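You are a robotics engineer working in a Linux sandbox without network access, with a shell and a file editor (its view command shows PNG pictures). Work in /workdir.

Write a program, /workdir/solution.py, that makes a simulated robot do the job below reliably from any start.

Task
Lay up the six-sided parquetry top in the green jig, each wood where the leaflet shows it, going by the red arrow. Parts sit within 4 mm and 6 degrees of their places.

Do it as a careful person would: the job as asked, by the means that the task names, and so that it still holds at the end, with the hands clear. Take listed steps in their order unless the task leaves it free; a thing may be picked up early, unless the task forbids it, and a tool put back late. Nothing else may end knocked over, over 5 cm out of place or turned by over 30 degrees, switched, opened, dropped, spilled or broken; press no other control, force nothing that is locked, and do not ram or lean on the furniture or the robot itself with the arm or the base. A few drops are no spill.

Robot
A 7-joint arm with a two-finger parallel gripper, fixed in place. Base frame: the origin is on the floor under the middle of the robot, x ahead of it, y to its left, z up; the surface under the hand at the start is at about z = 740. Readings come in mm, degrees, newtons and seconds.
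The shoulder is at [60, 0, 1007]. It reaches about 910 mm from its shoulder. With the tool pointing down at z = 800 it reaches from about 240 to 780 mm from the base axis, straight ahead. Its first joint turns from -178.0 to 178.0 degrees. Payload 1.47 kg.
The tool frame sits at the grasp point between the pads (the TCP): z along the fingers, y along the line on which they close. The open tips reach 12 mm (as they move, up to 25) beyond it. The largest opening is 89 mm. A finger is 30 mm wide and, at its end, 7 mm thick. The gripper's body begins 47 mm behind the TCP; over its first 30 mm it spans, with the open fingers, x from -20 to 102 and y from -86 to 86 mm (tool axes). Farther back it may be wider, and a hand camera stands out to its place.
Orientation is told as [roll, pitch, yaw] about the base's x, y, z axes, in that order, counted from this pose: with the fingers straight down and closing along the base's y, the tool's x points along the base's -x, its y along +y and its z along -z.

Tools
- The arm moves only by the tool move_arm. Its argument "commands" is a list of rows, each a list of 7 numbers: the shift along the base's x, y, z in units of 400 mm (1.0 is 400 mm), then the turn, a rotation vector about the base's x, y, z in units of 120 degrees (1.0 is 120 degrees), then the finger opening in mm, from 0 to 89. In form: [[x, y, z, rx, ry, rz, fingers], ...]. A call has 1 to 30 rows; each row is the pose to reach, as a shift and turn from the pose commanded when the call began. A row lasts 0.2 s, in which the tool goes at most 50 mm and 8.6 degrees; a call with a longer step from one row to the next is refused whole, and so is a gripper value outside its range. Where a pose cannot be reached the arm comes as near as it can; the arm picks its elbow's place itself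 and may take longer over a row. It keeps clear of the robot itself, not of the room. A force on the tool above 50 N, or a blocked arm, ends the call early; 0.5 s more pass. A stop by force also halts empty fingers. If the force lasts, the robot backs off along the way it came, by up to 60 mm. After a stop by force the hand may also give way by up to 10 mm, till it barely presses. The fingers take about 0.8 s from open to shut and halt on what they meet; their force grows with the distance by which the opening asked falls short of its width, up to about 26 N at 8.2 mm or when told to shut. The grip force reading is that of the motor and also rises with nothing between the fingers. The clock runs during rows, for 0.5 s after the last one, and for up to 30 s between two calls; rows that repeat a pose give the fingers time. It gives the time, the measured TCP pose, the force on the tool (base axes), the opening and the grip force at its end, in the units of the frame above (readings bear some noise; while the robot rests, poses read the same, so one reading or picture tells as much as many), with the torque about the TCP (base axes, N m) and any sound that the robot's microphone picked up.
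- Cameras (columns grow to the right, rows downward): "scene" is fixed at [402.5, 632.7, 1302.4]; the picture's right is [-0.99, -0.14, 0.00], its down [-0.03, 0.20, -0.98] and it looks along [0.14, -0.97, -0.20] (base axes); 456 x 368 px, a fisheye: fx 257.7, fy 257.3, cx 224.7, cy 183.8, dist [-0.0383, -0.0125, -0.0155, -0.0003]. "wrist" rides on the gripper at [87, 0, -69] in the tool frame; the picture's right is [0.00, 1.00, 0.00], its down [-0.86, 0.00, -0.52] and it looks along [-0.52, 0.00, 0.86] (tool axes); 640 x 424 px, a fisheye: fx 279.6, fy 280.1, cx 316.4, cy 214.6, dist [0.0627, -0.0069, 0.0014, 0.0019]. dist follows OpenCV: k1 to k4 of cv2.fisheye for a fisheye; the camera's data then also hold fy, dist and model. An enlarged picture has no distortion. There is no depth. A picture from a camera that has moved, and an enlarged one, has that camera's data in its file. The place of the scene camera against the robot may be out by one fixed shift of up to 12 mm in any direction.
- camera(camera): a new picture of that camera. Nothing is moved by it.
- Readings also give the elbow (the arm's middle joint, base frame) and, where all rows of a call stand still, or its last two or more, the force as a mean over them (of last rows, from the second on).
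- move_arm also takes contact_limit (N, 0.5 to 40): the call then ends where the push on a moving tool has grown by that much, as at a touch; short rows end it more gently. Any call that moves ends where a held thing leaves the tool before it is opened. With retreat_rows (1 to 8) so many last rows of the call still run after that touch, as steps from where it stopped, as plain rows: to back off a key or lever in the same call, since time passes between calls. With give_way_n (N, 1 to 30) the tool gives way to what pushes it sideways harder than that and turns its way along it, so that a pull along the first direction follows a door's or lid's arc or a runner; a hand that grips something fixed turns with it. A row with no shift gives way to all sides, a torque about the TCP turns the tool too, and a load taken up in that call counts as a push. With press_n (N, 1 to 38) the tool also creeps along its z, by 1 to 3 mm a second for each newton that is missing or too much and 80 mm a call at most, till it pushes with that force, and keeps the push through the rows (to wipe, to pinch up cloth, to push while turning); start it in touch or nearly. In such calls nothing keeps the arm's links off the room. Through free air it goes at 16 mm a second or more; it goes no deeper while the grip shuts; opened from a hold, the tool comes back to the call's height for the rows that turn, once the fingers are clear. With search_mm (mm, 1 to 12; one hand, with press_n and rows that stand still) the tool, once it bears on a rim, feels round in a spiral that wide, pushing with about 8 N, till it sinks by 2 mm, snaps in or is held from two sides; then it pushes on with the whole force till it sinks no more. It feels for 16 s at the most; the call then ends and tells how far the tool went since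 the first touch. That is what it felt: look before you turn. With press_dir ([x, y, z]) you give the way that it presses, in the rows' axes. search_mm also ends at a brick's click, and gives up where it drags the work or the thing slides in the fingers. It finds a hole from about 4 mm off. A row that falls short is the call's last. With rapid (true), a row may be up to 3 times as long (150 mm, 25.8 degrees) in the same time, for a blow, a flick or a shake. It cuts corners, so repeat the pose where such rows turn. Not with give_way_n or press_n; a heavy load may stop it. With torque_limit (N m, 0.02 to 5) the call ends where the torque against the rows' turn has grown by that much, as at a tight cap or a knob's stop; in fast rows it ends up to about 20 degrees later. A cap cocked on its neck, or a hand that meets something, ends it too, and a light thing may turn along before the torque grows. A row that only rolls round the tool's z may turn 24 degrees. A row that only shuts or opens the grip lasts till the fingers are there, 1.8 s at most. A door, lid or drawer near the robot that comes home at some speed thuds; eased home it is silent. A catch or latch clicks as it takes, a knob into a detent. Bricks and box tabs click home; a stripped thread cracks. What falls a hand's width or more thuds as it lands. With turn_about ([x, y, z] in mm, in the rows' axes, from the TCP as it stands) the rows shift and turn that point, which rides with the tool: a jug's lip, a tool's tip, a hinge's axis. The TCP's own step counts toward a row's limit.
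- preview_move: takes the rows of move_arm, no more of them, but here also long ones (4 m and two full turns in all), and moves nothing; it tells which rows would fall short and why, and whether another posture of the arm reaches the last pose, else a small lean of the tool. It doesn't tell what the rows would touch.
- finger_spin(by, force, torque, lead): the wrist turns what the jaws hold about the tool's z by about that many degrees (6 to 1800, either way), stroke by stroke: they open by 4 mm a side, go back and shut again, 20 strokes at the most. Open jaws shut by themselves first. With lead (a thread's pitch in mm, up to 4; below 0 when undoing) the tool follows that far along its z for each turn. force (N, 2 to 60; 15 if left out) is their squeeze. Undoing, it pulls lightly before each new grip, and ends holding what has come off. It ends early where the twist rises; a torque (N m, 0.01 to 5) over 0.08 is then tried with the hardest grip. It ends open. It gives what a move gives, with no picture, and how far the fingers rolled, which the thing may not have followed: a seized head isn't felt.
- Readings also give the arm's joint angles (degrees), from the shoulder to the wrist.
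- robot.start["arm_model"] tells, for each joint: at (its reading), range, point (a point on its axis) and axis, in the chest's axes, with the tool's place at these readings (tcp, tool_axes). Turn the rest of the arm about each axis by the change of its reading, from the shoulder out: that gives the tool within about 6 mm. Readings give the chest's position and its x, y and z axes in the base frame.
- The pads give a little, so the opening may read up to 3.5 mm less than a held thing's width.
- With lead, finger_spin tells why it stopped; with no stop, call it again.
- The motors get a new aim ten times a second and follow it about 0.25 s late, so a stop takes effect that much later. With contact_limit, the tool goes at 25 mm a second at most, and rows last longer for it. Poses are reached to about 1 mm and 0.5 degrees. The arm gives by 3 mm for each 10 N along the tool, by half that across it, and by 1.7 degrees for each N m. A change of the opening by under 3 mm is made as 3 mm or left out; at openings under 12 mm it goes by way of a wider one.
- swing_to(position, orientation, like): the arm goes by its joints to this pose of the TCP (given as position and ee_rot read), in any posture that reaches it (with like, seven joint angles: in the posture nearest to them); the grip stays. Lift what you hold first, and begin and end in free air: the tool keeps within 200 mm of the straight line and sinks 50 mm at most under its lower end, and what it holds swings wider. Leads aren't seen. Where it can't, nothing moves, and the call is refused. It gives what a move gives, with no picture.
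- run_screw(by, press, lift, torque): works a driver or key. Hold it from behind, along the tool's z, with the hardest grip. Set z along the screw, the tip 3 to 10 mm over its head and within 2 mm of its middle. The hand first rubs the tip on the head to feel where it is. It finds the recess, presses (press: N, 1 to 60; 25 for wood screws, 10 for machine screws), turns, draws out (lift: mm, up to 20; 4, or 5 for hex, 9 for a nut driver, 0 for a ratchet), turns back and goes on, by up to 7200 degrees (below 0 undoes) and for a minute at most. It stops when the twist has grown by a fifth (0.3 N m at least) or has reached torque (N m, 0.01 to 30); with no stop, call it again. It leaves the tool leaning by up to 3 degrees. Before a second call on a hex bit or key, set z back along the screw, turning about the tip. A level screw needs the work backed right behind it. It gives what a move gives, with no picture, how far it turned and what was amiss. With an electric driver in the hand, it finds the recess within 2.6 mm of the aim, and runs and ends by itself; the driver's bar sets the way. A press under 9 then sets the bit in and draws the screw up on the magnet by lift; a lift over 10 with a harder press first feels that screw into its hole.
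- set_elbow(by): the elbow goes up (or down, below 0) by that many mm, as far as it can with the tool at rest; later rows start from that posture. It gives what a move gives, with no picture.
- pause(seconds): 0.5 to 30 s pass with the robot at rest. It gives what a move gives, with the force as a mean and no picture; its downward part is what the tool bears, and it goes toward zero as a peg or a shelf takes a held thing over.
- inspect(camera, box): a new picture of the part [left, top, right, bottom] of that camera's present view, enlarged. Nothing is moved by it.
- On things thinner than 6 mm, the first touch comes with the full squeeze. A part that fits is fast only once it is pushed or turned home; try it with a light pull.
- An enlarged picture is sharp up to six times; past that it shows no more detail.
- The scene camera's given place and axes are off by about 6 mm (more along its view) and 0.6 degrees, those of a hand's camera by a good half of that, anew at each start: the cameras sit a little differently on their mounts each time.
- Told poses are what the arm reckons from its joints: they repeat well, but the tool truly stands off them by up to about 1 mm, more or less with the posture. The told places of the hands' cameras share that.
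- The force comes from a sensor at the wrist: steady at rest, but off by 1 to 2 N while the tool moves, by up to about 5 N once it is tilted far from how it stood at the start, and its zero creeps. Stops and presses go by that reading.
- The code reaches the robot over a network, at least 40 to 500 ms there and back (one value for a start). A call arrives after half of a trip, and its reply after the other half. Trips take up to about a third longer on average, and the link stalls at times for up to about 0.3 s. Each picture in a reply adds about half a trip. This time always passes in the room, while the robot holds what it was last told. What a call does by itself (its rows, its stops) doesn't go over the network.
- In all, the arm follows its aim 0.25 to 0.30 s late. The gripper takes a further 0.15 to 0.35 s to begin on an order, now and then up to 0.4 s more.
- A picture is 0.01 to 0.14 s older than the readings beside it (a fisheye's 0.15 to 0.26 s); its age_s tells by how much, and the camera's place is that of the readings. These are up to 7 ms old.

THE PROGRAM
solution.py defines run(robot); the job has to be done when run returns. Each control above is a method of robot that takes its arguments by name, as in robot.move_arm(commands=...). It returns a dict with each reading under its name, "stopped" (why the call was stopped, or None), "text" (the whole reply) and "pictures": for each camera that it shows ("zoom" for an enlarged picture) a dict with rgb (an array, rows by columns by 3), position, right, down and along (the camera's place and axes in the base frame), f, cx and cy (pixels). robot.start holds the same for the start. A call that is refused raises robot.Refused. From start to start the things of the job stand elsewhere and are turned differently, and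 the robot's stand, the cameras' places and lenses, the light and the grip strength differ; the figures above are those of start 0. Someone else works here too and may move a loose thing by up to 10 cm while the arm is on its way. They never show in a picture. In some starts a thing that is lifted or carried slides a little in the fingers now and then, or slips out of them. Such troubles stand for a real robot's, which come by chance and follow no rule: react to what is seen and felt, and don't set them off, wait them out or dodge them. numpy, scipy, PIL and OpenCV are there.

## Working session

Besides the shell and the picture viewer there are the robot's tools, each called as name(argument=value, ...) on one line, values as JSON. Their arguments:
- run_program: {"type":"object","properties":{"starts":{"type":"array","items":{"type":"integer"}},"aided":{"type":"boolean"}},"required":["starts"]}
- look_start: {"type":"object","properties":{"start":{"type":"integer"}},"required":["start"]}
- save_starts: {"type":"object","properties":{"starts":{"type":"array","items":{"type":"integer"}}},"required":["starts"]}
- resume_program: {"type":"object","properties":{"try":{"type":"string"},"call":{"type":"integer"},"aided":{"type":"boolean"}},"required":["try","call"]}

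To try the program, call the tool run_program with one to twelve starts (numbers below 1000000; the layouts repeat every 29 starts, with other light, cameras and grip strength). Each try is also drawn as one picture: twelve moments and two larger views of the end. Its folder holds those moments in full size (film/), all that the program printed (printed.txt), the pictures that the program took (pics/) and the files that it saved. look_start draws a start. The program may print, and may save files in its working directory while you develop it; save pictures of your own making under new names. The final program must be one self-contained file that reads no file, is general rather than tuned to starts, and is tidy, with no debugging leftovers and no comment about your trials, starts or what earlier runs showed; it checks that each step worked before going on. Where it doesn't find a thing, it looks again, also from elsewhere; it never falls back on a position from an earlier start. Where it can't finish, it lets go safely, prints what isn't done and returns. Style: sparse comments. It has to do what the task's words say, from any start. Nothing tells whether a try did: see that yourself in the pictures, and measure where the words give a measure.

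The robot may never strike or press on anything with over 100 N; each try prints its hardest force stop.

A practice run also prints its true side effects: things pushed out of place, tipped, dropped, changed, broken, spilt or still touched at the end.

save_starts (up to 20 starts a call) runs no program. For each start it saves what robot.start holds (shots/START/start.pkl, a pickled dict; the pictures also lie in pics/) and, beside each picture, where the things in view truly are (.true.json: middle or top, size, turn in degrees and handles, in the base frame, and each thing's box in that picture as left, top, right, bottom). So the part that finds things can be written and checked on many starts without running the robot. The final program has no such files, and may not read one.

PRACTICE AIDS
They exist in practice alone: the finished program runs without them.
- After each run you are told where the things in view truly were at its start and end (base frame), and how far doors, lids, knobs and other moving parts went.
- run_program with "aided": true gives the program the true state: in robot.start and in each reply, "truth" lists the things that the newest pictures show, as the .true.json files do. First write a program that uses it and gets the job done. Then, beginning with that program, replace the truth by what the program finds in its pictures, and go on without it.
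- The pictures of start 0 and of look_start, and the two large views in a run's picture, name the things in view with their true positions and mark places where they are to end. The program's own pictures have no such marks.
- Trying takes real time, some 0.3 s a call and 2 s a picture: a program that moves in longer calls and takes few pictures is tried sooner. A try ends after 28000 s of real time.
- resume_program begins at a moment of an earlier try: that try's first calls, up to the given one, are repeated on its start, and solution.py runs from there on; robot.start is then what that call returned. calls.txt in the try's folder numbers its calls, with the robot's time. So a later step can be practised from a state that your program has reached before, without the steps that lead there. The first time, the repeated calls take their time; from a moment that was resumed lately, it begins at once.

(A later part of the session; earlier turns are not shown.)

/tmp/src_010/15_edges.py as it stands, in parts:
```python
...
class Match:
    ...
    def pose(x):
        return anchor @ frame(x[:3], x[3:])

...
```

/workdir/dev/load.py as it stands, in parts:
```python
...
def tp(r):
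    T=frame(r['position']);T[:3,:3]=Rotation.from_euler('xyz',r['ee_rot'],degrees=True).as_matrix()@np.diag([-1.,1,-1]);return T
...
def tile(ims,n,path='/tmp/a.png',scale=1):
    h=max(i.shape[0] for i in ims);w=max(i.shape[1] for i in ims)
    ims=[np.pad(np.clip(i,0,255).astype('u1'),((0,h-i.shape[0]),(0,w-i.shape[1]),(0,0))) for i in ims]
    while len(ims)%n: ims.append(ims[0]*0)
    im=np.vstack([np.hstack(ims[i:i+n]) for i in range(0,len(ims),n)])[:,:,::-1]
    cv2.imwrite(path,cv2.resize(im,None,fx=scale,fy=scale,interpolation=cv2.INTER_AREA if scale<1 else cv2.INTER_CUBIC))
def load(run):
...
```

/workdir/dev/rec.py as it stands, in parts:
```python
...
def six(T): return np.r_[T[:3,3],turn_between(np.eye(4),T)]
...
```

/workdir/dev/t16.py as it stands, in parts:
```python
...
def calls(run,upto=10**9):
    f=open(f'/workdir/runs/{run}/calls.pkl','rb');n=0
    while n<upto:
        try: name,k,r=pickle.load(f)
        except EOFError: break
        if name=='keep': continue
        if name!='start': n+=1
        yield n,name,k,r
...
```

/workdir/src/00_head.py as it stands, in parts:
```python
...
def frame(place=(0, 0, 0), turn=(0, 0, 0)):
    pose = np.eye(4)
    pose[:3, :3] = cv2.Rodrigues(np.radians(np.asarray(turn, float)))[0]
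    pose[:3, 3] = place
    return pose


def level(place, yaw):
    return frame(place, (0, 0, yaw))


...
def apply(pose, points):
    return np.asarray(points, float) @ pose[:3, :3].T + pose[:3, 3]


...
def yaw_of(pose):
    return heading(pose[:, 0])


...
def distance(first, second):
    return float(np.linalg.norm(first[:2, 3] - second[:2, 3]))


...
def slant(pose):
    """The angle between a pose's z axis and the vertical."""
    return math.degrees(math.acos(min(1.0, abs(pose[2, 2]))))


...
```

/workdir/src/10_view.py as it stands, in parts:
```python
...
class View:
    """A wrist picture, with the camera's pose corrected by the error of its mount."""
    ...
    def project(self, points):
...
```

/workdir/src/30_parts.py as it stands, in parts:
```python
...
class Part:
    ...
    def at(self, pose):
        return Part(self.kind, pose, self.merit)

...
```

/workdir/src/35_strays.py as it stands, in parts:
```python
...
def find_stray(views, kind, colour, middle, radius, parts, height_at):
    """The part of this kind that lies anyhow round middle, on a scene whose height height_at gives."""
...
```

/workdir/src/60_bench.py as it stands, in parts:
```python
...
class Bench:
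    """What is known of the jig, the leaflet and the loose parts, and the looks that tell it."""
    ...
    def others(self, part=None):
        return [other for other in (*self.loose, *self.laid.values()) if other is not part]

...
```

View /tmp/a.png

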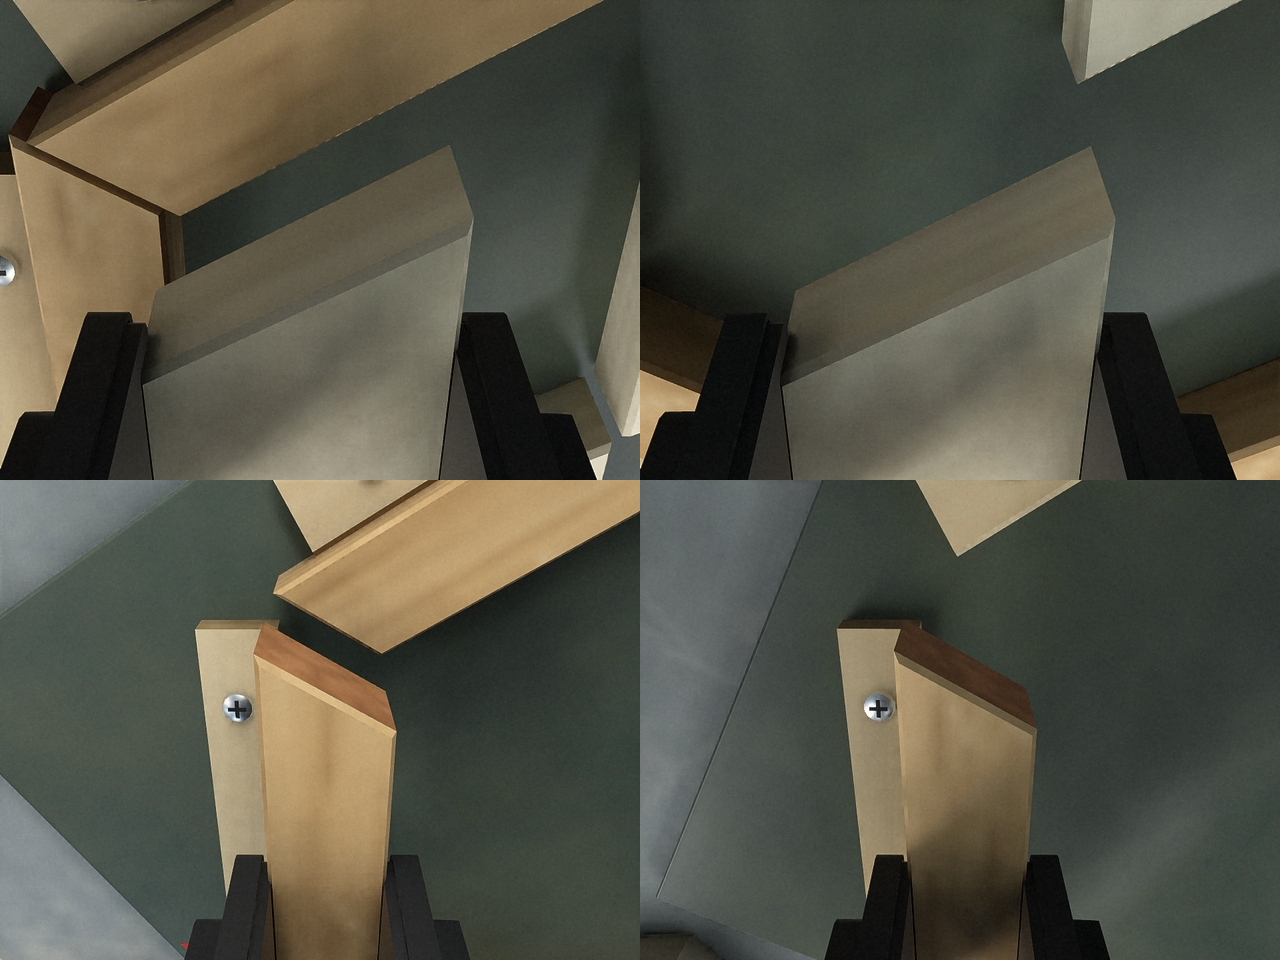

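```bash
cd /workdir && cat > dev/t21.py <<'E'
exec(open('/workdir/dev/load.py').read())
import multiprocessing as mp
cv2.setNumThreads(1)
D=sum([pickle.load(open(f'/workdir/dev/stray_{a}.pkl','rb')) for a in sys.argv[1].split(',')],[])
def setup(d):
    b=Bench(None);b.jig=d['J'];b.leaflet=d['L']
    b.loose=[Part(k,p) for k,p in d['loose']];b.laid={i:Part(k,p) for i,(k,p) in enumerate(d['laid'])}
    vs=[View(p,tp(l),l['gripper_width'],T0,d['M']) for p,l,T0 in d['views']]
    return b,vs
def one(i):
    d=D[i];b,vs=setup(d);out=[]
    new=[t for t in d['new'] if np.linalg.norm((t['centre']-d['middle'])[:2])<130]
    if len(new)!=1: return None
    t=new[0]
    for k in range(2):
        near=[p for p in b.others() if distance(p.pose,frame(d['middle']))<220]
        p=find_stray(vs,d['kind'],d['colour'],d['middle'],110,near,b.height_at) if 'Hunt' not in globals() else None
        out.append(p);b.loose.append(p if slant(p.pose)>4 else p.at(level(p.pose[:3,3],yaw_of(p.pose))))
    p,g=out
    return i,d['kind']=='strip',p.merit,*(p.pose[:3,3]-t['centre']),slant(p.pose)-min(t['tilt'],180-t['tilt']),g.merit,np.linalg.norm((g.pose-p.pose)[:3,3])
if __name__=='__main__':
    t0=time.time()
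    E=np.array([e for e in mp.Pool(2).map(one,range(len(D))) if e]);print(len(E),time.time()-t0)
    bad=(abs(E[:,3:6]).max(1)>2.5)|(abs(E[:,6])>5)
    print(E[bad])
    for s in (0,1):
        e=E[E[:,1]==s];print('true',np.sort(e[:,2])[:6],np.median(e[:,2]),'ghost',np.sort(e[e[:,8]>8,7])[-6:],'sd',np.sqrt((e[:,3:7]**2).mean(0)))
E
OMP_NUM_THREADS=1 OPENBLAS_NUM_THREADS=1 python3 dev/t21.py 012
```

```text
37 198.16335344314575
[[ 5.    1.    0.73 -0.49  0.42  1.52 -6.2   0.74  0.4 ]
 [22.    1.    0.9  -2.29  4.96  9.15 -1.36  0.87  0.83]
 [28.    1.    0.79  0.67  0.88  2.94  4.92  0.78  1.21]
 [38.    1.    0.7   0.79  0.16  0.48 -5.01  0.71  2.17]]
true [0.75 0.76 0.77 0.78 0.79 0.81] 0.7943728796535433 ghost [0.45 0.47 0.47 0.47 0.49 0.49] sd [0.53 0.57 0.67 2.19]
true [0.51 0.7  0.73 0.77 0.79 0.79] 0.820074801884799 ghost [0.56 0.56 0.58 0.58 0.58 0.61] sd [0.67 1.08 1.92 2.49]
```

```bash
cd /workdir && cat > dev/t22.py <<'E'
import sys
idx=[int(a) for a in sys.argv[2:]]
src=open('/workdir/dev/t21.py').read();exec(src[:src.index('def one')])
ims=[]
for i in idx:
    d=D[i];b,vs=setup(d)
    near=[p for p in b.others() if distance(p.pose,frame(d['middle']))<220]
    p=find_stray(vs,d['kind'],d['colour'],d['middle'],110,near,b.height_at);print(d['r'],d['n'],p.merit,six(p.pose),d['new'])
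    for v in vs:
        im=np.ascontiguousarray(v.rgb.astype('u1'))
        for q in v.project(apply(p.pose,p.shape.sharp.points)): cv2.circle(im,tuple(int(x*8) for x in q),6,(255,0,0),-1,cv2.LINE_AA,3)
        ims.append(im)
tile(ims,3,scale=0.75)
E
python3 dev/t22.py 012 22 6
```

```text
012_start5 225 0.9023361573802221 [709.71 321.96 760.15 -80.16  42.85 -38.46] [{'name': 'mitred border strip', 'centre': [712.0, 317.0, 751.0], 'size': [115.0, 22.0, 20.0], 'yaw': 128.0, 'tilt': 90, 'foot_top_z': [740.0, 761.0]}]
012_start1 433 0.8195330755796113 [395.29   3.79 778.74  -0.9    0.93 -62.02] [{'name': 'mitred border strip', 'centre': [398.0, 6.0, 759.0], 'size': [115.0, 22.0, 20.0], 'yaw': -60.0, 'tilt': 0, 'foot_top_z': [749.0, 769.0]}, {'name': 'mitred border strip', 'centre': [396.0, 3.0, 779.0], 'size': [115.0, 22.0, 20.0], 'yaw': -62.0, 'tilt': 0, 'foot_top_z': [769.0, 789.0]}]
```

View /tmp/a.png

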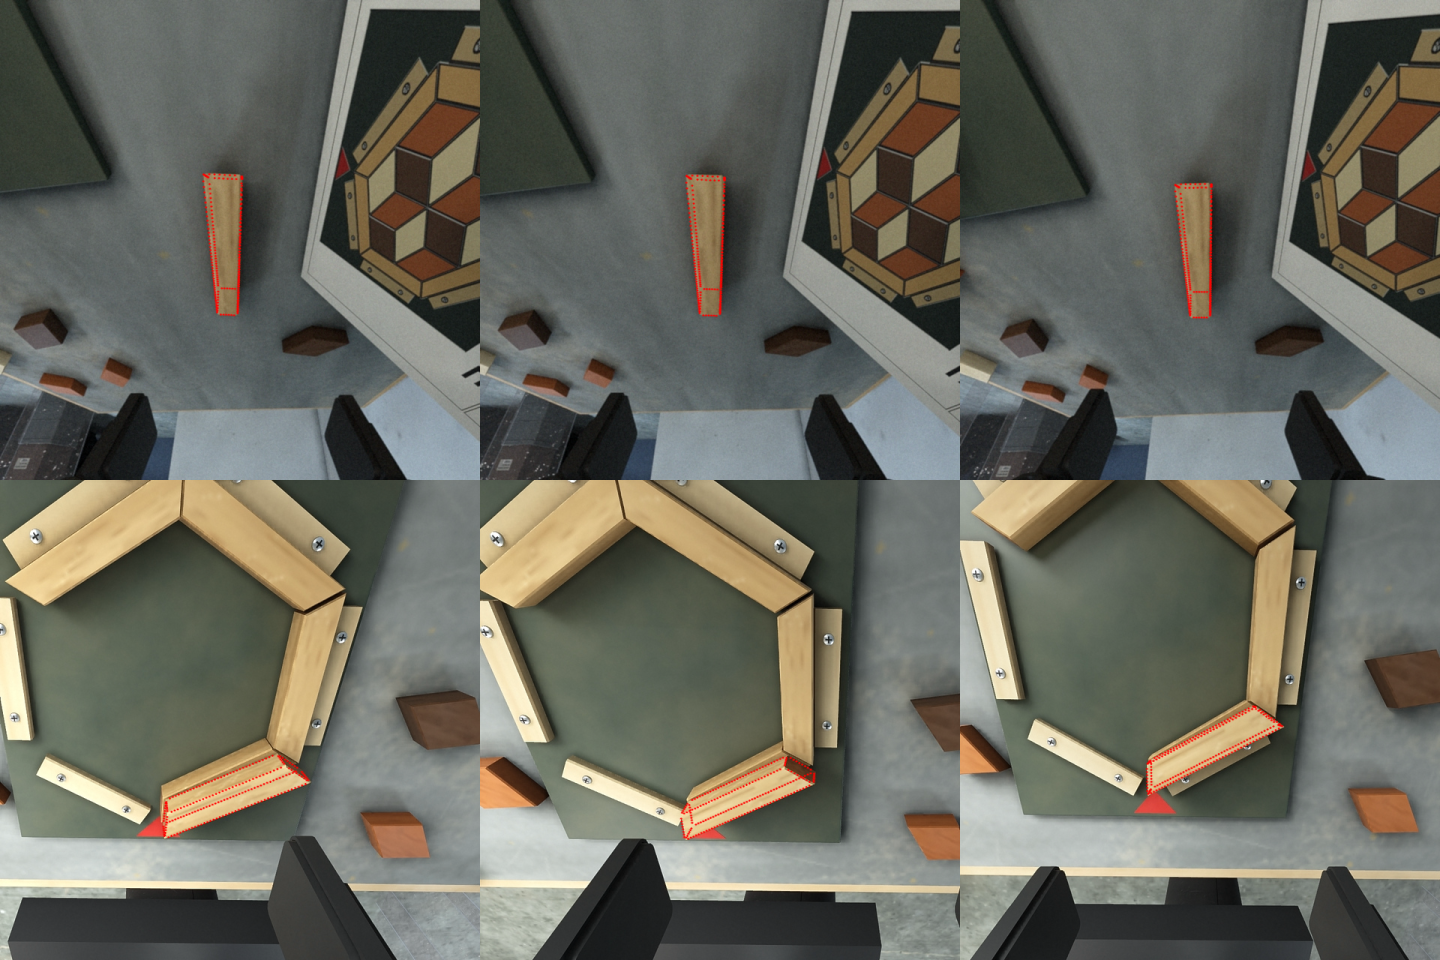

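```bash
cd /workdir && awk '$1>=208 && $1<=228' runs/012_start5/log.txt | grep move | sed -E 's/\[|\]|,//g; s/ F .* w / w /' | cut -c1-150; python3 - <<'E'
import pickle
f=open('/workdir/runs/012_start5/calls.pkl','rb');n=0
while n<221:
    name,k,r=pickle.load(f)
    if name in('keep','start'):
        if name=='start': print(r['arm_model']['range'])
        continue
    n+=1
    if n==220: print(r['text'][:600])
E
```

```text
    208 move_arm 6 {'contact_limit': 9} 330.7 409.7 398.9 786.0 0.0 0.2 -75.4 w 0.0 20.6 q 81 31 -34 113 26 43 -73 
    209 move_arm 1  331.6 408.4 397.6 786.0 0.0 0.2 -75.4 w 0.0 20.9 q 81 31 -34 114 26 43 -73 
    210 move_arm 3  332.9 407.6 397.6 845.7 0.0 0.2 -75.4 w 0.0 20.4 q 85 24 -40 112 20 50 -70 
    211 move_arm 5  334.6 452.6 264.4 889.2 0.2 15.0 -75.1 w 88.9 0.1 q 71 6 -43 127 25 48 -94 
    213 move_arm 9  337.6 725.2 324.5 830.8 -0.1 -30.1 -47.6 w 80.1 0.2 q 49 72 -41 41 9 68 -100 
    215 move_arm 4  340.2 724.0 325.7 800.8 0.0 -30.1 -47.2 w 35.7 0.0 q 49 73 -40 44 9 65 -100 
    216 move_arm 6 {'contact_limit': 4} 342.0 724.0 325.7 772.0 0.0 -30.1 -47.2 w 35.7 0.1 q 49 76 -39 43 9 63 -98 
    217 move_arm 2  343.7 724.0 325.7 772.1 0.0 -30.1 -47.2 w 21.7 28.0 q 49 76 -39 43 9 63 -98 
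    218 move_arm 3  345.1 724.2 325.7 819.4 0.0 -30.1 -47.2 w 0.0 22.1 q 50 72 -43 43 11 66 -101 stopped in row 3: the held thing left the tool; the c
    219 move_arm 3  346.4 724.2 325.1 878.6 0.0 -30.0 -47.2 w 0.0 22.1 q 48 69 -42 38 10 73 -102 
    220 move_arm 18  347.9 720.4 325.8 880.2 0.1 -28.6 -50.9 w 88.9 0.0 q 43 74 -39 25 9 81 -98 
    222 move_arm 17  348.9 719.2 324.8 880.1 0.0 -28.1 -51.3 w 88.9 0.2 q 42 74 -38 24 9 82 -98 
    224 move_arm 18  350.0 712.7 322.2 879.6 0.1 -26.3 -54.4 w 88.9 0.0 q 43 72 -38 26 10 83 -96 
    226 move_arm 17  357.2 711.7 321.4 880.0 0.3 -25.7 -55.5 w 88.9 0.1 q 42 73 -36 24 9 84 -95 
    228 move_arm 8  360.5 463.6 270.5 889.6 0.2 14.8 -55.1 w 88.9 0.1 q 53 10 -26 119 24 56 -112 
[[-175.0, 175.0], [-116.0, 118.0], [-175.0, 175.0], [-3.0, 181.0], [-175.0, 175.0], [-95.0, 178.0], [-175.0, 175.0]]
time_s: 347.9
position: [720.4, 325.8, 880.2]
ee_rot: [0.1, -28.6, -50.9]
wrist_force: [0.3, -0.1, 0.4]
torque: [0.04, 0.06, -0.04]
gripper_width: 88.9
grasp_force: 0.0
joint angles: [43.0, 73.6, -38.8, 25.0, 8.7, 81.4, -98.4]
elbow: [296.0, 175.9, 1050.1]
out of reach, approached as far as the arm can: row 1 (row 1: the arm is stretched; short by 2.0 mm and 3.0 degrees)
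joints allow a turn about the tool's z of: [280.0, -80.0]
chest position: [0.1, 0.0, 1007.1]
chest axes: [[1.0, 0.0, 0.0], [0.0, 1.0, 0.0], [0.0, 0.0, 1.0]]
```

```bash
cd /workdir && f(){ grep -E "CHAOS|STRAY|TROUBLE|MOVE|GONE" runs/012_start$1/log.txt | awk -v a=$2 -v b=$3 '{n=substr($1,2)+0; if(n>=a&&n<=b)print}' | cut -c1-120; echo; }; f 2 190 245; f 2 600 652; f 0 305 335; f 8 60 170; f 3 725 760
```

```text
#193 STRAY strip 0.8 [632.52, -392.42, 751.43] yaw 11.53 tilt 84.99 true ([631.0, -393.0, 751.0], -168.0, 90)
#203 STRAY strip 0.83 [347.75, -94.35, 757.84] yaw -60.41 tilt 2.36 true ([348.0, -95.0, 759.0], -60.0, 0)
#203 STRAY strip 0.82 [425.24, -138.95, 759.13] yaw 0.16 tilt 0.2 true ([425.0, -139.0, 759.0], 0.0, 0)
#203 STRAY strip 0.82 [502.6, -4.97, 759.23] yaw 119.98 tilt 2.24 true ([502.0, -5.0, 759.0], -60.0, 180)
#203 STRAY strip 0.82 [503.48, -94.14, 758.31] yaw 60.0 tilt 2.99 true ([503.0, -94.0, 759.0], 60.0, 0)
#203 STRAY strip 0.78 [424.55, 39.74, 758.69] yaw 179.92 tilt 1.19 true ([425.0, 39.0, 759.0], -180.0, 0)
#204 MOVE strip shift 32 [632.52, -392.42, 751.43, -84.8, -7.61, 10.2] r 694 lean 5.01 open 34.0
#221 STRAY strip 0.7 [612.91, -322.86, 752.97] yaw 73.13 tilt 86.69 true ([613.0, -323.0, 751.0], 73.0, 90)
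#222 MOVE strip shift 29 [612.91, -322.86, 752.97, -73.83, -54.54, 58.07] r 640 lean 3.31 open 34.0
#239 STRAY strip 0.78 [605.71, -328.63, 753.04] yaw 31.69 tilt 84.72 true ([605.0, -329.0, 751.0], -148.0, 90)
#240 MOVE strip shift 31 [605.71, -328.63, 753.04, -82.69, -22.5, 26.48] r 637 lean 5.28 open 34.0
#245 CHAOS 14 21
#245 TROUBLE a part slipped out of the fingers

#605 STRAY maple 0.81 [394.0, -44.29, 768.83] yaw -105.8 tilt 39.48 true ([394.0, -44.0, 768.0], -106.0, 39)
#615 STRAY strip 0.83 [347.49, -93.98, 758.94] yaw -60.01 tilt 1.84 true ([348.0, -95.0, 759.0], -60.0, 0)
#615 STRAY strip 0.77 [502.0, -95.73, 757.78] yaw 59.95 tilt 0.67 true ([501.0, -97.0, 759.0], 60.0, 0)
#615 STRAY strip 0.83 [504.04, -7.35, 758.81] yaw 120.44 tilt 1.72 true ([504.0, -8.0, 759.0], -60.0, 180)
#615 STRAY strip 0.79 [423.83, -139.16, 759.34] yaw -0.27 tilt 1.92 true ([424.0, -139.0, 759.0], 0.0, 0)
#615 STRAY strip 0.77 [425.98, 39.5, 759.51] yaw 179.6 tilt 2.2 true ([426.0, 39.0, 759.0], -180.0, 0)
#615 STRAY strip 0.72 [346.94, -5.55, 759.13] yaw -120.26 tilt 0.63 true ([347.0, -6.0, 759.0], -120.0, 0)
#616 MOVE maple shift 38 [394.0, -44.29, 768.83, 40.72, -21.8, -106.35] r 337 lean 19.95 open 52.4
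#629 TROUBLE a laid part is out of its place
#636 STRAY strip 0.79 [349.01, -95.24, 759.28] yaw -60.14 tilt 1.3 true ([348.0, -95.0, 759.0], -60.0, 0)
#636 STRAY strip 0.82 [501.72, -96.6, 758.5] yaw 60.06 tilt 2.28 true ([501.0, -97.0, 759.0], 60.0, 0)
#636 STRAY strip 0.77 [424.24, -139.15, 758.04] yaw -0.08 tilt 0.76 true ([424.0, -139.0, 759.0], 0.0, 0)
#636 STRAY strip 0.72 [347.53, -5.5, 759.7] yaw -119.27 tilt 1.02 true ([347.0, -6.0, 759.0], -120.0, 0)
#636 STRAY strip 0.71 [425.69, 39.7, 759.03] yaw -179.02 tilt 3.06 true ([426.0, 39.0, 759.0], -180.0, 0)
#636 STRAY strip 0.64 [505.55, -8.51, 765.75] yaw 120.33 tilt 10.35 true ([504.0, -8.0, 759.0], -60.0, 180)
#646 STRAY strip 0.83 [348.46, -95.79, 757.99] yaw -59.55 tilt 1.55 true ([348.0, -95.0, 759.0], -60.0, 0)
#646 STRAY strip 0.82 [425.07, -139.34, 758.5] yaw 0.35 tilt 2.3 true ([424.0, -139.0, 759.0], 0.0, 0)
#646 STRAY strip 0.79 [426.24, 39.81, 759.0] yaw -179.3 tilt 1.19 true ([426.0, 39.0, 759.0], -180.0, 0)
#646 STRAY strip 0.73 [347.85, -6.06, 760.13] yaw -118.14 tilt 2.44 true ([347.0, -6.0, 759.0], -120.0, 0)
#647 MOVE strip shift 58 [505.55, -8.51, 765.75, -5.72, -11.14, 119.9] r 446 lean 10.34 open 35.5
#651 TROUBLE a part slipped out of the fingers

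#305 CHAOS 6 7
#305 TROUBLE a part slipped out of the fingers
#312 STRAY strip 0.73 [438.15, 301.69, 752.26] yaw -15.05 tilt 83.04 true ([439.0, 301.0, 751.0], -15.0, 90)
#322 STRAY strip 0.82 [397.75, 6.79, 759.02] yaw -60.42 tilt 2.2 true ([398.0, 6.0, 759.0], -60.0, 0)
#322 STRAY strip 0.8 [552.32, 94.62, 758.87] yaw 119.56 tilt 0.67 true ([552.0, 95.0, 759.0], -60.0, 180)
#322 STRAY strip 0.75 [398.81, 96.39, 759.75] yaw -120.17 tilt 1.76 true ([398.0, 95.0, 759.0], -120.0, 0)
#322 STRAY strip 0.71 [476.71, 138.97, 759.3] yaw 179.67 tilt 1.11 true ([475.0, 139.0, 759.0], 180.0, 0)
#323 MOVE strip shift 53 [438.15, 301.69, 752.26, -82.5, 11.04, -12.19] r 484 lean 6.96 open 34.0

#61 CHAOS 10 23
#61 TROUBLE a part slipped out of the fingers
#68 STRAY strip 0.86 [353.36, 475.57, 760.12] yaw -50.64 tilt 19.05 true ([353.0, 475.0, 760.0], -50.0, 16)
#73 MOVE strip shift 46 [353.36, 475.57, 760.12, 12.97, -14.77, -49.0] r 559 lean 17.35 open 35.5
#88 MOVE strip lay 14 [600.41, 120.0, 749.9, 0.0, 0.0, -49.3] r 554 lean 0.0 open 35.5
#108 MOVE strip lay 17 [418.68, 569.26, 749.9, 0.0, -0.0, -4.52] r 673 lean 0.0 open 35.5
#113 CHAOS 11 16
#113 TROUBLE a part slipped out of the fingers
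#120 STRAY strip 0.81 [465.41, 414.2, 765.97] yaw 93.09 tilt 8.47 true ([465.0, 414.0, 766.0], 93.0, 8)
#125 MOVE strip shift 28 [465.41, 414.2, 765.97, 3.42, -8.83, 92.67] r 580 lean 3.6 open 35.5
#140 MOVE strip lay 16 [339.86, 559.9, 749.9, 0.0, -0.0, 112.6] r 626 lean 0.0 open 35.5
#144 TROUBLE the grip missed
#151 STRAY strip 0.81 [375.18, 621.23, 750.16] yaw 110.89 tilt 1.31 true ([375.0, 621.0, 750.0], 111.0, 0)
#157 MOVE strip lay 18 [746.92, 21.68, 749.9, 0.0, -0.0, 66.67] r 687 lean 0.0 open 35.5
#162 CHAOS 14 15
#162 TROUBLE a part slipped out of the fingers
#169 STRAY strip 0.84 [739.15, 25.29, 749.75] yaw 67.26 tilt 2.06 true ([740.0, 26.0, 750.0], 67.0, 0)

#729 STRAY maple 0.77 [490.82, 17.26, 778.63] yaw -88.02 tilt 1.57 true ([490.0, 17.0, 779.0], 92.0, 0)
#734 MOVE maple shift 21 [490.82, 17.26, 778.63, -0.8, -1.54, -88.0] r 431 lean 0.36 open 52.4
#749 MOVE maple lay 20 [560.6, 140.82, 750.0, -0.0, -0.0, 92.53] r 520 lean 0.0 open 52.4
```

```bash
cd /workdir && ls && wc -l src/*.py && cat build.sh && cat src/00_head.py src/10_view.py src/15_edges.py
```

```text
__pycache__
build.sh
dev
ev.sh
lg.sh
pics
runs
shots
solution.py
src
start0
  117 src/00_head.py
   86 src/10_view.py
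  103 src/15_edges.py
   80 src/20_jig.py
  225 src/30_parts.py
   85 src/35_strays.py
   72 src/40_leaflet.py
  149 src/50_arm.py
  287 src/60_bench.py
  207 src/70_plan.py
  268 src/80_job.py
 1679 total
#!/bin/sh
cd /workdir && cat src/*.py $@ dev/rec.py > solution.py && python3 -m py_compile solution.py
"""Lays up the six-sided parquetry top in the green jig, following the leaflet.

Lengths are in mm, angles in degrees, and poses are 4 x 4 matrices in the base frame.
"""
import contextlib
import itertools
import math
from collections import Counter, namedtuple

import cv2
import numpy as np
from scipy.optimize import linear_sum_assignment, minimize
from scipy.spatial import ConvexHull
from scipy.spatial.transform import Rotation

TABLE_Z = 740.0
THICK = 20.0
BEVEL_IN, BEVEL_HIGH = 0.8, 1.5
PITCH = 45.0

# The jig's frame: origin in the middle of the board's top, x the way the arrow points.
BOARD_THICK = 9.0
BOARD_X = (-150.0, 142.0)
BOARD_Y = 124.0
FENCE_IN, FENCE_OUT, FENCE_HALF, FENCE_HIGH, FENCE_BEVEL = 100.2, 118.3, 48.1, 8.0, 2.0
ARROW_X = -138.0

WOODS = ("maple", "cherry", "walnut")


class Trouble(Exception):
    """A step did not work out."""


# ---------------------------------------------------------------- geometry

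def unit(angle):
    return np.array([math.cos(math.radians(angle)), math.sin(math.radians(angle)), 0.0])


def heading(vector):
    return math.degrees(math.atan2(vector[1], vector[0]))


def wrap(angle, period=360.0):
    return (angle + period / 2) % period - period / 2


def frame(place=(0, 0, 0), turn=(0, 0, 0)):
    pose = np.eye(4)
    pose[:3, :3] = cv2.Rodrigues(np.radians(np.asarray(turn, float)))[0]
    pose[:3, 3] = place
    return pose


def level(place, yaw):
    return frame(place, (0, 0, yaw))


def inverse(pose):
    return np.linalg.inv(pose)


def apply(pose, points):
    return np.asarray(points, float) @ pose[:3, :3].T + pose[:3, 3]


def raised(pose, by):
    return frame((0, 0, by)) @ pose


def yaw_of(pose):
    return heading(pose[:, 0])


def turn_between(first, second):
    return Rotation.from_matrix(second[:3, :3] @ first[:3, :3].T).as_rotvec(degrees=True)


def distance(first, second):
    return float(np.linalg.norm(first[:2, 3] - second[:2, 3]))


def apart(first, second):
    """How much two poses differ, with a degree counted as 2 mm."""
    return math.hypot(np.linalg.norm(first[:3, 3] - second[:3, 3]), 2 * np.linalg.norm(turn_between(first, second)))


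def between(first, second, share):
    pose = frame(turn=share * turn_between(first, second)) @ first
    pose[:3, 3] = first[:3, 3] + share * (second[:3, 3] - first[:3, 3])
    return pose


def slant(pose):
    """The angle between a pose's z axis and the vertical."""
    return math.degrees(math.acos(min(1.0, abs(pose[2, 2]))))


def grid(xs, ys, z=0.0):
    x, y = np.meshgrid(xs, ys)
    return np.dstack([x, y, np.full(x.shape, z)])


def spread(start, end, spacing, margin=0.0):
    start, end = np.asarray(start, float), np.asarray(end, float)
    length = np.linalg.norm(end - start)
    count = max(1, round((length - 2 * margin) / spacing))
    along = margin + (np.arange(count) + 0.5) * (length - 2 * margin) / count
    return start + along[:, None] * (end - start) / length


def tip_reach(width):
    """How far the finger tips stand beyond the TCP at this opening."""
    return float(np.interp(width, [0, 22, 38, 50, 60, 75, 89], [24.2, 25.2, 24.4, 22.9, 21.0, 17.1, 12.3]))


# ---------------------------------------------------------------- pictures

def camera_pose(picture):
    pose = frame(picture["position"])
    axes = np.column_stack([picture["right"], picture["down"], picture["along"]])
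    pose[:3, :3] = Rotation.from_matrix(axes).as_matrix()
    return pose


class View:
    """A wrist picture, with the camera's pose corrected by the error of its mount."""

    def __init__(self, picture, tool, width, on_tool, mount):
        self.rgb = np.asarray(picture["rgb"], np.float32)
        self.focal = np.array([picture["f"], picture.get("fy", picture["f"])])
        self.centre = np.array([picture["cx"], picture["cy"]])
        self.fisheye = picture["dist"] if picture.get("model") == "fisheye" else None
        # The told axes are finer than the tool's; the place is tied to the TCP, as the fingers are.
        self.told = camera_pose(picture)
        self.told[:3, 3] = tool[:3, 3] - self.told[:3, :3] @ inverse(on_tool)[:3, 3]
        self.pose = self.told @ mount
        self.tool, self.width = tool, width

    @property
    def eye(self):
        return self.pose[:3, 3]

    def project(self, points):
        local = (points - self.eye) @ self.pose[:3, :3]
        flat = local[..., :2] / np.maximum(local[..., 2:], 1e-3)
        if self.fisheye is not None:
            radius = np.linalg.norm(flat, axis=-1, keepdims=True) + 1e-9
            angle = np.arctan(radius)
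            flat = flat * angle * np.polyval([*self.fisheye[::-1], 1.0], angle ** 2) / radius
        return flat * self.focal + self.centre

    def frames(self, points):
        pixels = self.project(points)
        size = np.array(self.rgb.shape[1::-1])
        inside = ((pixels > 3) & (pixels < size - 4)).all(-1)
        if self.fisheye is not None:
            inside &= np.linalg.norm(pixels - self.centre, axis=-1) < 0.5 * size[0]
        return inside

    def shows(self, points):
        """Which points lie in the picture and are not behind the hand."""
        seen = self.frames(points)
        to_tool = inverse(self.tool)
        eye, local = apply(to_tool, self.eye), apply(to_tool, points)
        for x in (18.0, 0.0, -18.0):
            share = (eye[0] - x) / np.maximum(eye[0] - local[..., 0], 1e-3)
            out = np.abs(eye[1] + share * (local[..., 1] - eye[1])) - self.width / 2
            back = tip_reach(self.width) - eye[2] - share * (local[..., 2] - eye[2])
            finger = (back > -2.5) & (out > -1.5) & (out < 11 + 0.25 * back)
            links = (back > 34) & (out > -1.5 - 1.2 * (back - 34)) & (out < 50 + 0.3 * back)
            seen &= ~((share < 1) & (finger | links | (back > 56)))
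        return seen

    def colours(self, points):
        return sample(self.rgb, self.project(points))


def sample(image, pixels):
    flat = np.clip(pixels, -9, 9999).reshape(-1, 2).astype(np.float32)
    padded = np.resize(flat, (len(flat) // 512 + 1, 512, 2))
    values = cv2.remap(image, padded, None, cv2.INTER_LINEAR, borderMode=cv2.BORDER_REPLICATE)
    return values.reshape(-1, *image.shape[2:])[:len(flat)].reshape(pixels.shape[:-1] + image.shape[2:])


def warmth(rgb):
    return np.log((rgb[..., 0] + 12) / (rgb[..., 2] + 12))


def redness(rgb):
    return np.log((rgb[..., 0] + 12) / (rgb[..., 1] + 12))


def lightness(rgb):
    return np.log(rgb.mean(-1) + 12)


def likeness(rgb, colour):
    return np.exp(-sum(((measure(rgb) - measure(colour)) / leeway) ** 2
                       for measure, leeway in ((warmth, 0.35), (redness, 0.16), (lightness, 0.8))))


class Solid:
    """A convex body, as its faces and as points along its edges."""

    def __init__(self, corners):
        self.corners = np.array(corners, float)
        self.faces = np.unique(ConvexHull(self.corners).equations.round(5) + 0.0, axis=0)
        on_face = abs(self.above(self.corners)) < 0.01
        points, ways, sides = [], [], []
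        for pair in itertools.combinations(range(len(self.faces)), 2):
            ends = self.corners[on_face[:, pair].all(1)]
            if len(ends) == 2 and np.linalg.norm(ends[1] - ends[0]) > 12:
                along = spread(ends[0], ends[1], 2.5, margin=2.0)
                points += list(along)
                ways += [(ends[1] - ends[0]) / np.linalg.norm(ends[1] - ends[0])] * len(along)
                sides += [pair] * len(along)
        self.points, self.ways, self.sides = np.array(points), np.array(ways), np.array(sides)

    def above(self, points):
        return points @ self.faces[:, :3].T + self.faces[:, 3]

    def edges(self, eye, facing):
        """Edge points at which so many faces are turned to the eye: 1 on the outline, 2 on creases."""
        chosen = (self.above(eye) > 0)[self.sides].sum(1) == facing
        points, ways = self.points[chosen], self.ways[chosen]
        outward = np.einsum("ij,ij->i", np.cross(points - eye, ways), points - self.corners.mean(0))
        return points, ways * np.sign(outward)[:, None]

    def hides(self, eye, points, grow=1.0):
        start, end = self.above(eye) - grow, self.above(points) - grow
        change = np.where(abs(end - start) < 1e-9, 1e-9, end - start)
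        enter = np.where(change < 0, -start / change, 0.0).max(-1)
        leave = np.where(change > 0, -start / change, 1.0).min(-1)
        return enter < np.minimum(leave, 1.0)


class Match:
    """Where a picture shows the given edge points of a body, sought within reach (mm).

    A point's twin lies on a parallel edge that may be found in its stead.
    """

    def __init__(self, view, pose, points, ways, reach, warm_inside=False, twins=None):
        self.view, self.points, self.twins = view, points, twins
        world = apply(pose, points)
        pixels = view.project(world)
        along = view.project(apply(pose, points + 0.1 * ways)) - pixels
        along /= np.linalg.norm(along, axis=1, keepdims=True) + 1e-12
        self.normals = along[:, ::-1] * (-1, 1)
        self.scale = view.focal[0] / np.linalg.norm(world - view.eye, axis=1)
        limit = np.maximum(reach * self.scale, 2.0)
        steps = np.arange(-math.ceil(limit.max(initial=0)) - 2, math.ceil(limit.max(initial=0)) + 2.1, 0.5)
        spots = pixels[:, None] + steps[:, None] * self.normals[:, None]
        profile = sum(sample(view.rgb, spots + side * along[:, None]) for side in (-1.5, 0, 1.5)) / 3
        inner, outer, steps = profile[:, :-4], profile[:, 4:], steps[2:-2]
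        contrast = np.linalg.norm(inner - outer, axis=2)
        relative = contrast / (30 + profile.mean((1, 2)))[:, None]
        warm = np.reshape(warm_inside, (-1, 1)) * (warmth(inner) - warmth(outer))
        merit = (relative + 3 * warm) * np.exp(-0.7 * (steps / limit[:, None]) ** 2)
        peak = (contrast >= np.roll(contrast, 1, 1)) & (contrast > np.roll(contrast, -1, 1))
        merit = np.where(peak & (abs(steps) <= limit[:, None]), merit, 0.0)
        each, best = np.arange(len(points)), merit.argmax(1).clip(1, len(steps) - 2)
        before, at, after = (contrast[each, best + k] for k in (-1, 0, 1))
        offset = steps[best] + (0.25 * (after - before) / np.maximum(2 * at - before - after, 1e-6)).clip(-0.5, 0.5)
        self.found = pixels + offset[:, None] * self.normals
        self.weight = np.clip((merit[each, best] - 0.03) / 0.12, 0, 1)

    def errors(self, pose):
        """The distances (mm) between the edges found and those of the body at this pose."""
        def offsets(points):
            return ((self.found - self.view.project(apply(pose, points))) * self.normals).sum(1) / self.scale

        own = offsets(self.points)
        other = own if self.twins is None else offsets(self.twins)
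        return np.where(abs(other) < abs(own), other, own)

    def agreement(self, pose, within):
        return float(np.sum((self.weight > 0.15) & (abs(self.errors(pose)) < within)) / max(len(self.points), 1))


def improve(errors_at, weights, x, slack, reach):
    """One robust least-squares step on x, which is drawn toward zero the more, the smaller its slack."""
    errors, stiffness = errors_at(x), 1 / np.asarray(slack, float) ** 2
    slope = np.column_stack([errors_at(x + 0.01 * way) - errors for way in np.eye(len(x))]) / 0.01
    step = np.zeros(len(x))
    for width in (2 * reach, reach, reach / 2, reach / 3):
        weight = weights / (1 + ((errors + slope @ step) / width) ** 2) ** 2
        step = np.linalg.solve(slope.T @ (weight[:, None] * slope) + np.diag(stiffness),
                               -slope.T @ (weight * errors) - stiffness * x)
    return x + step


def adjust(matcher, anchor, slack, reaches, start=(0, 0, 0, 0, 0, 0)):
    """The pose near anchor that fits the edges which matcher(pose, reach) finds."""
    def pose(x):
        return anchor @ frame(x[:3], x[3:])

    x = np.array(start, float)
    for reach in reaches:
        match = matcher(pose(x), reach)
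        x = improve(lambda trial: match.errors(pose(trial)), match.weight, x, slack, reach)
    return pose(x), match
```

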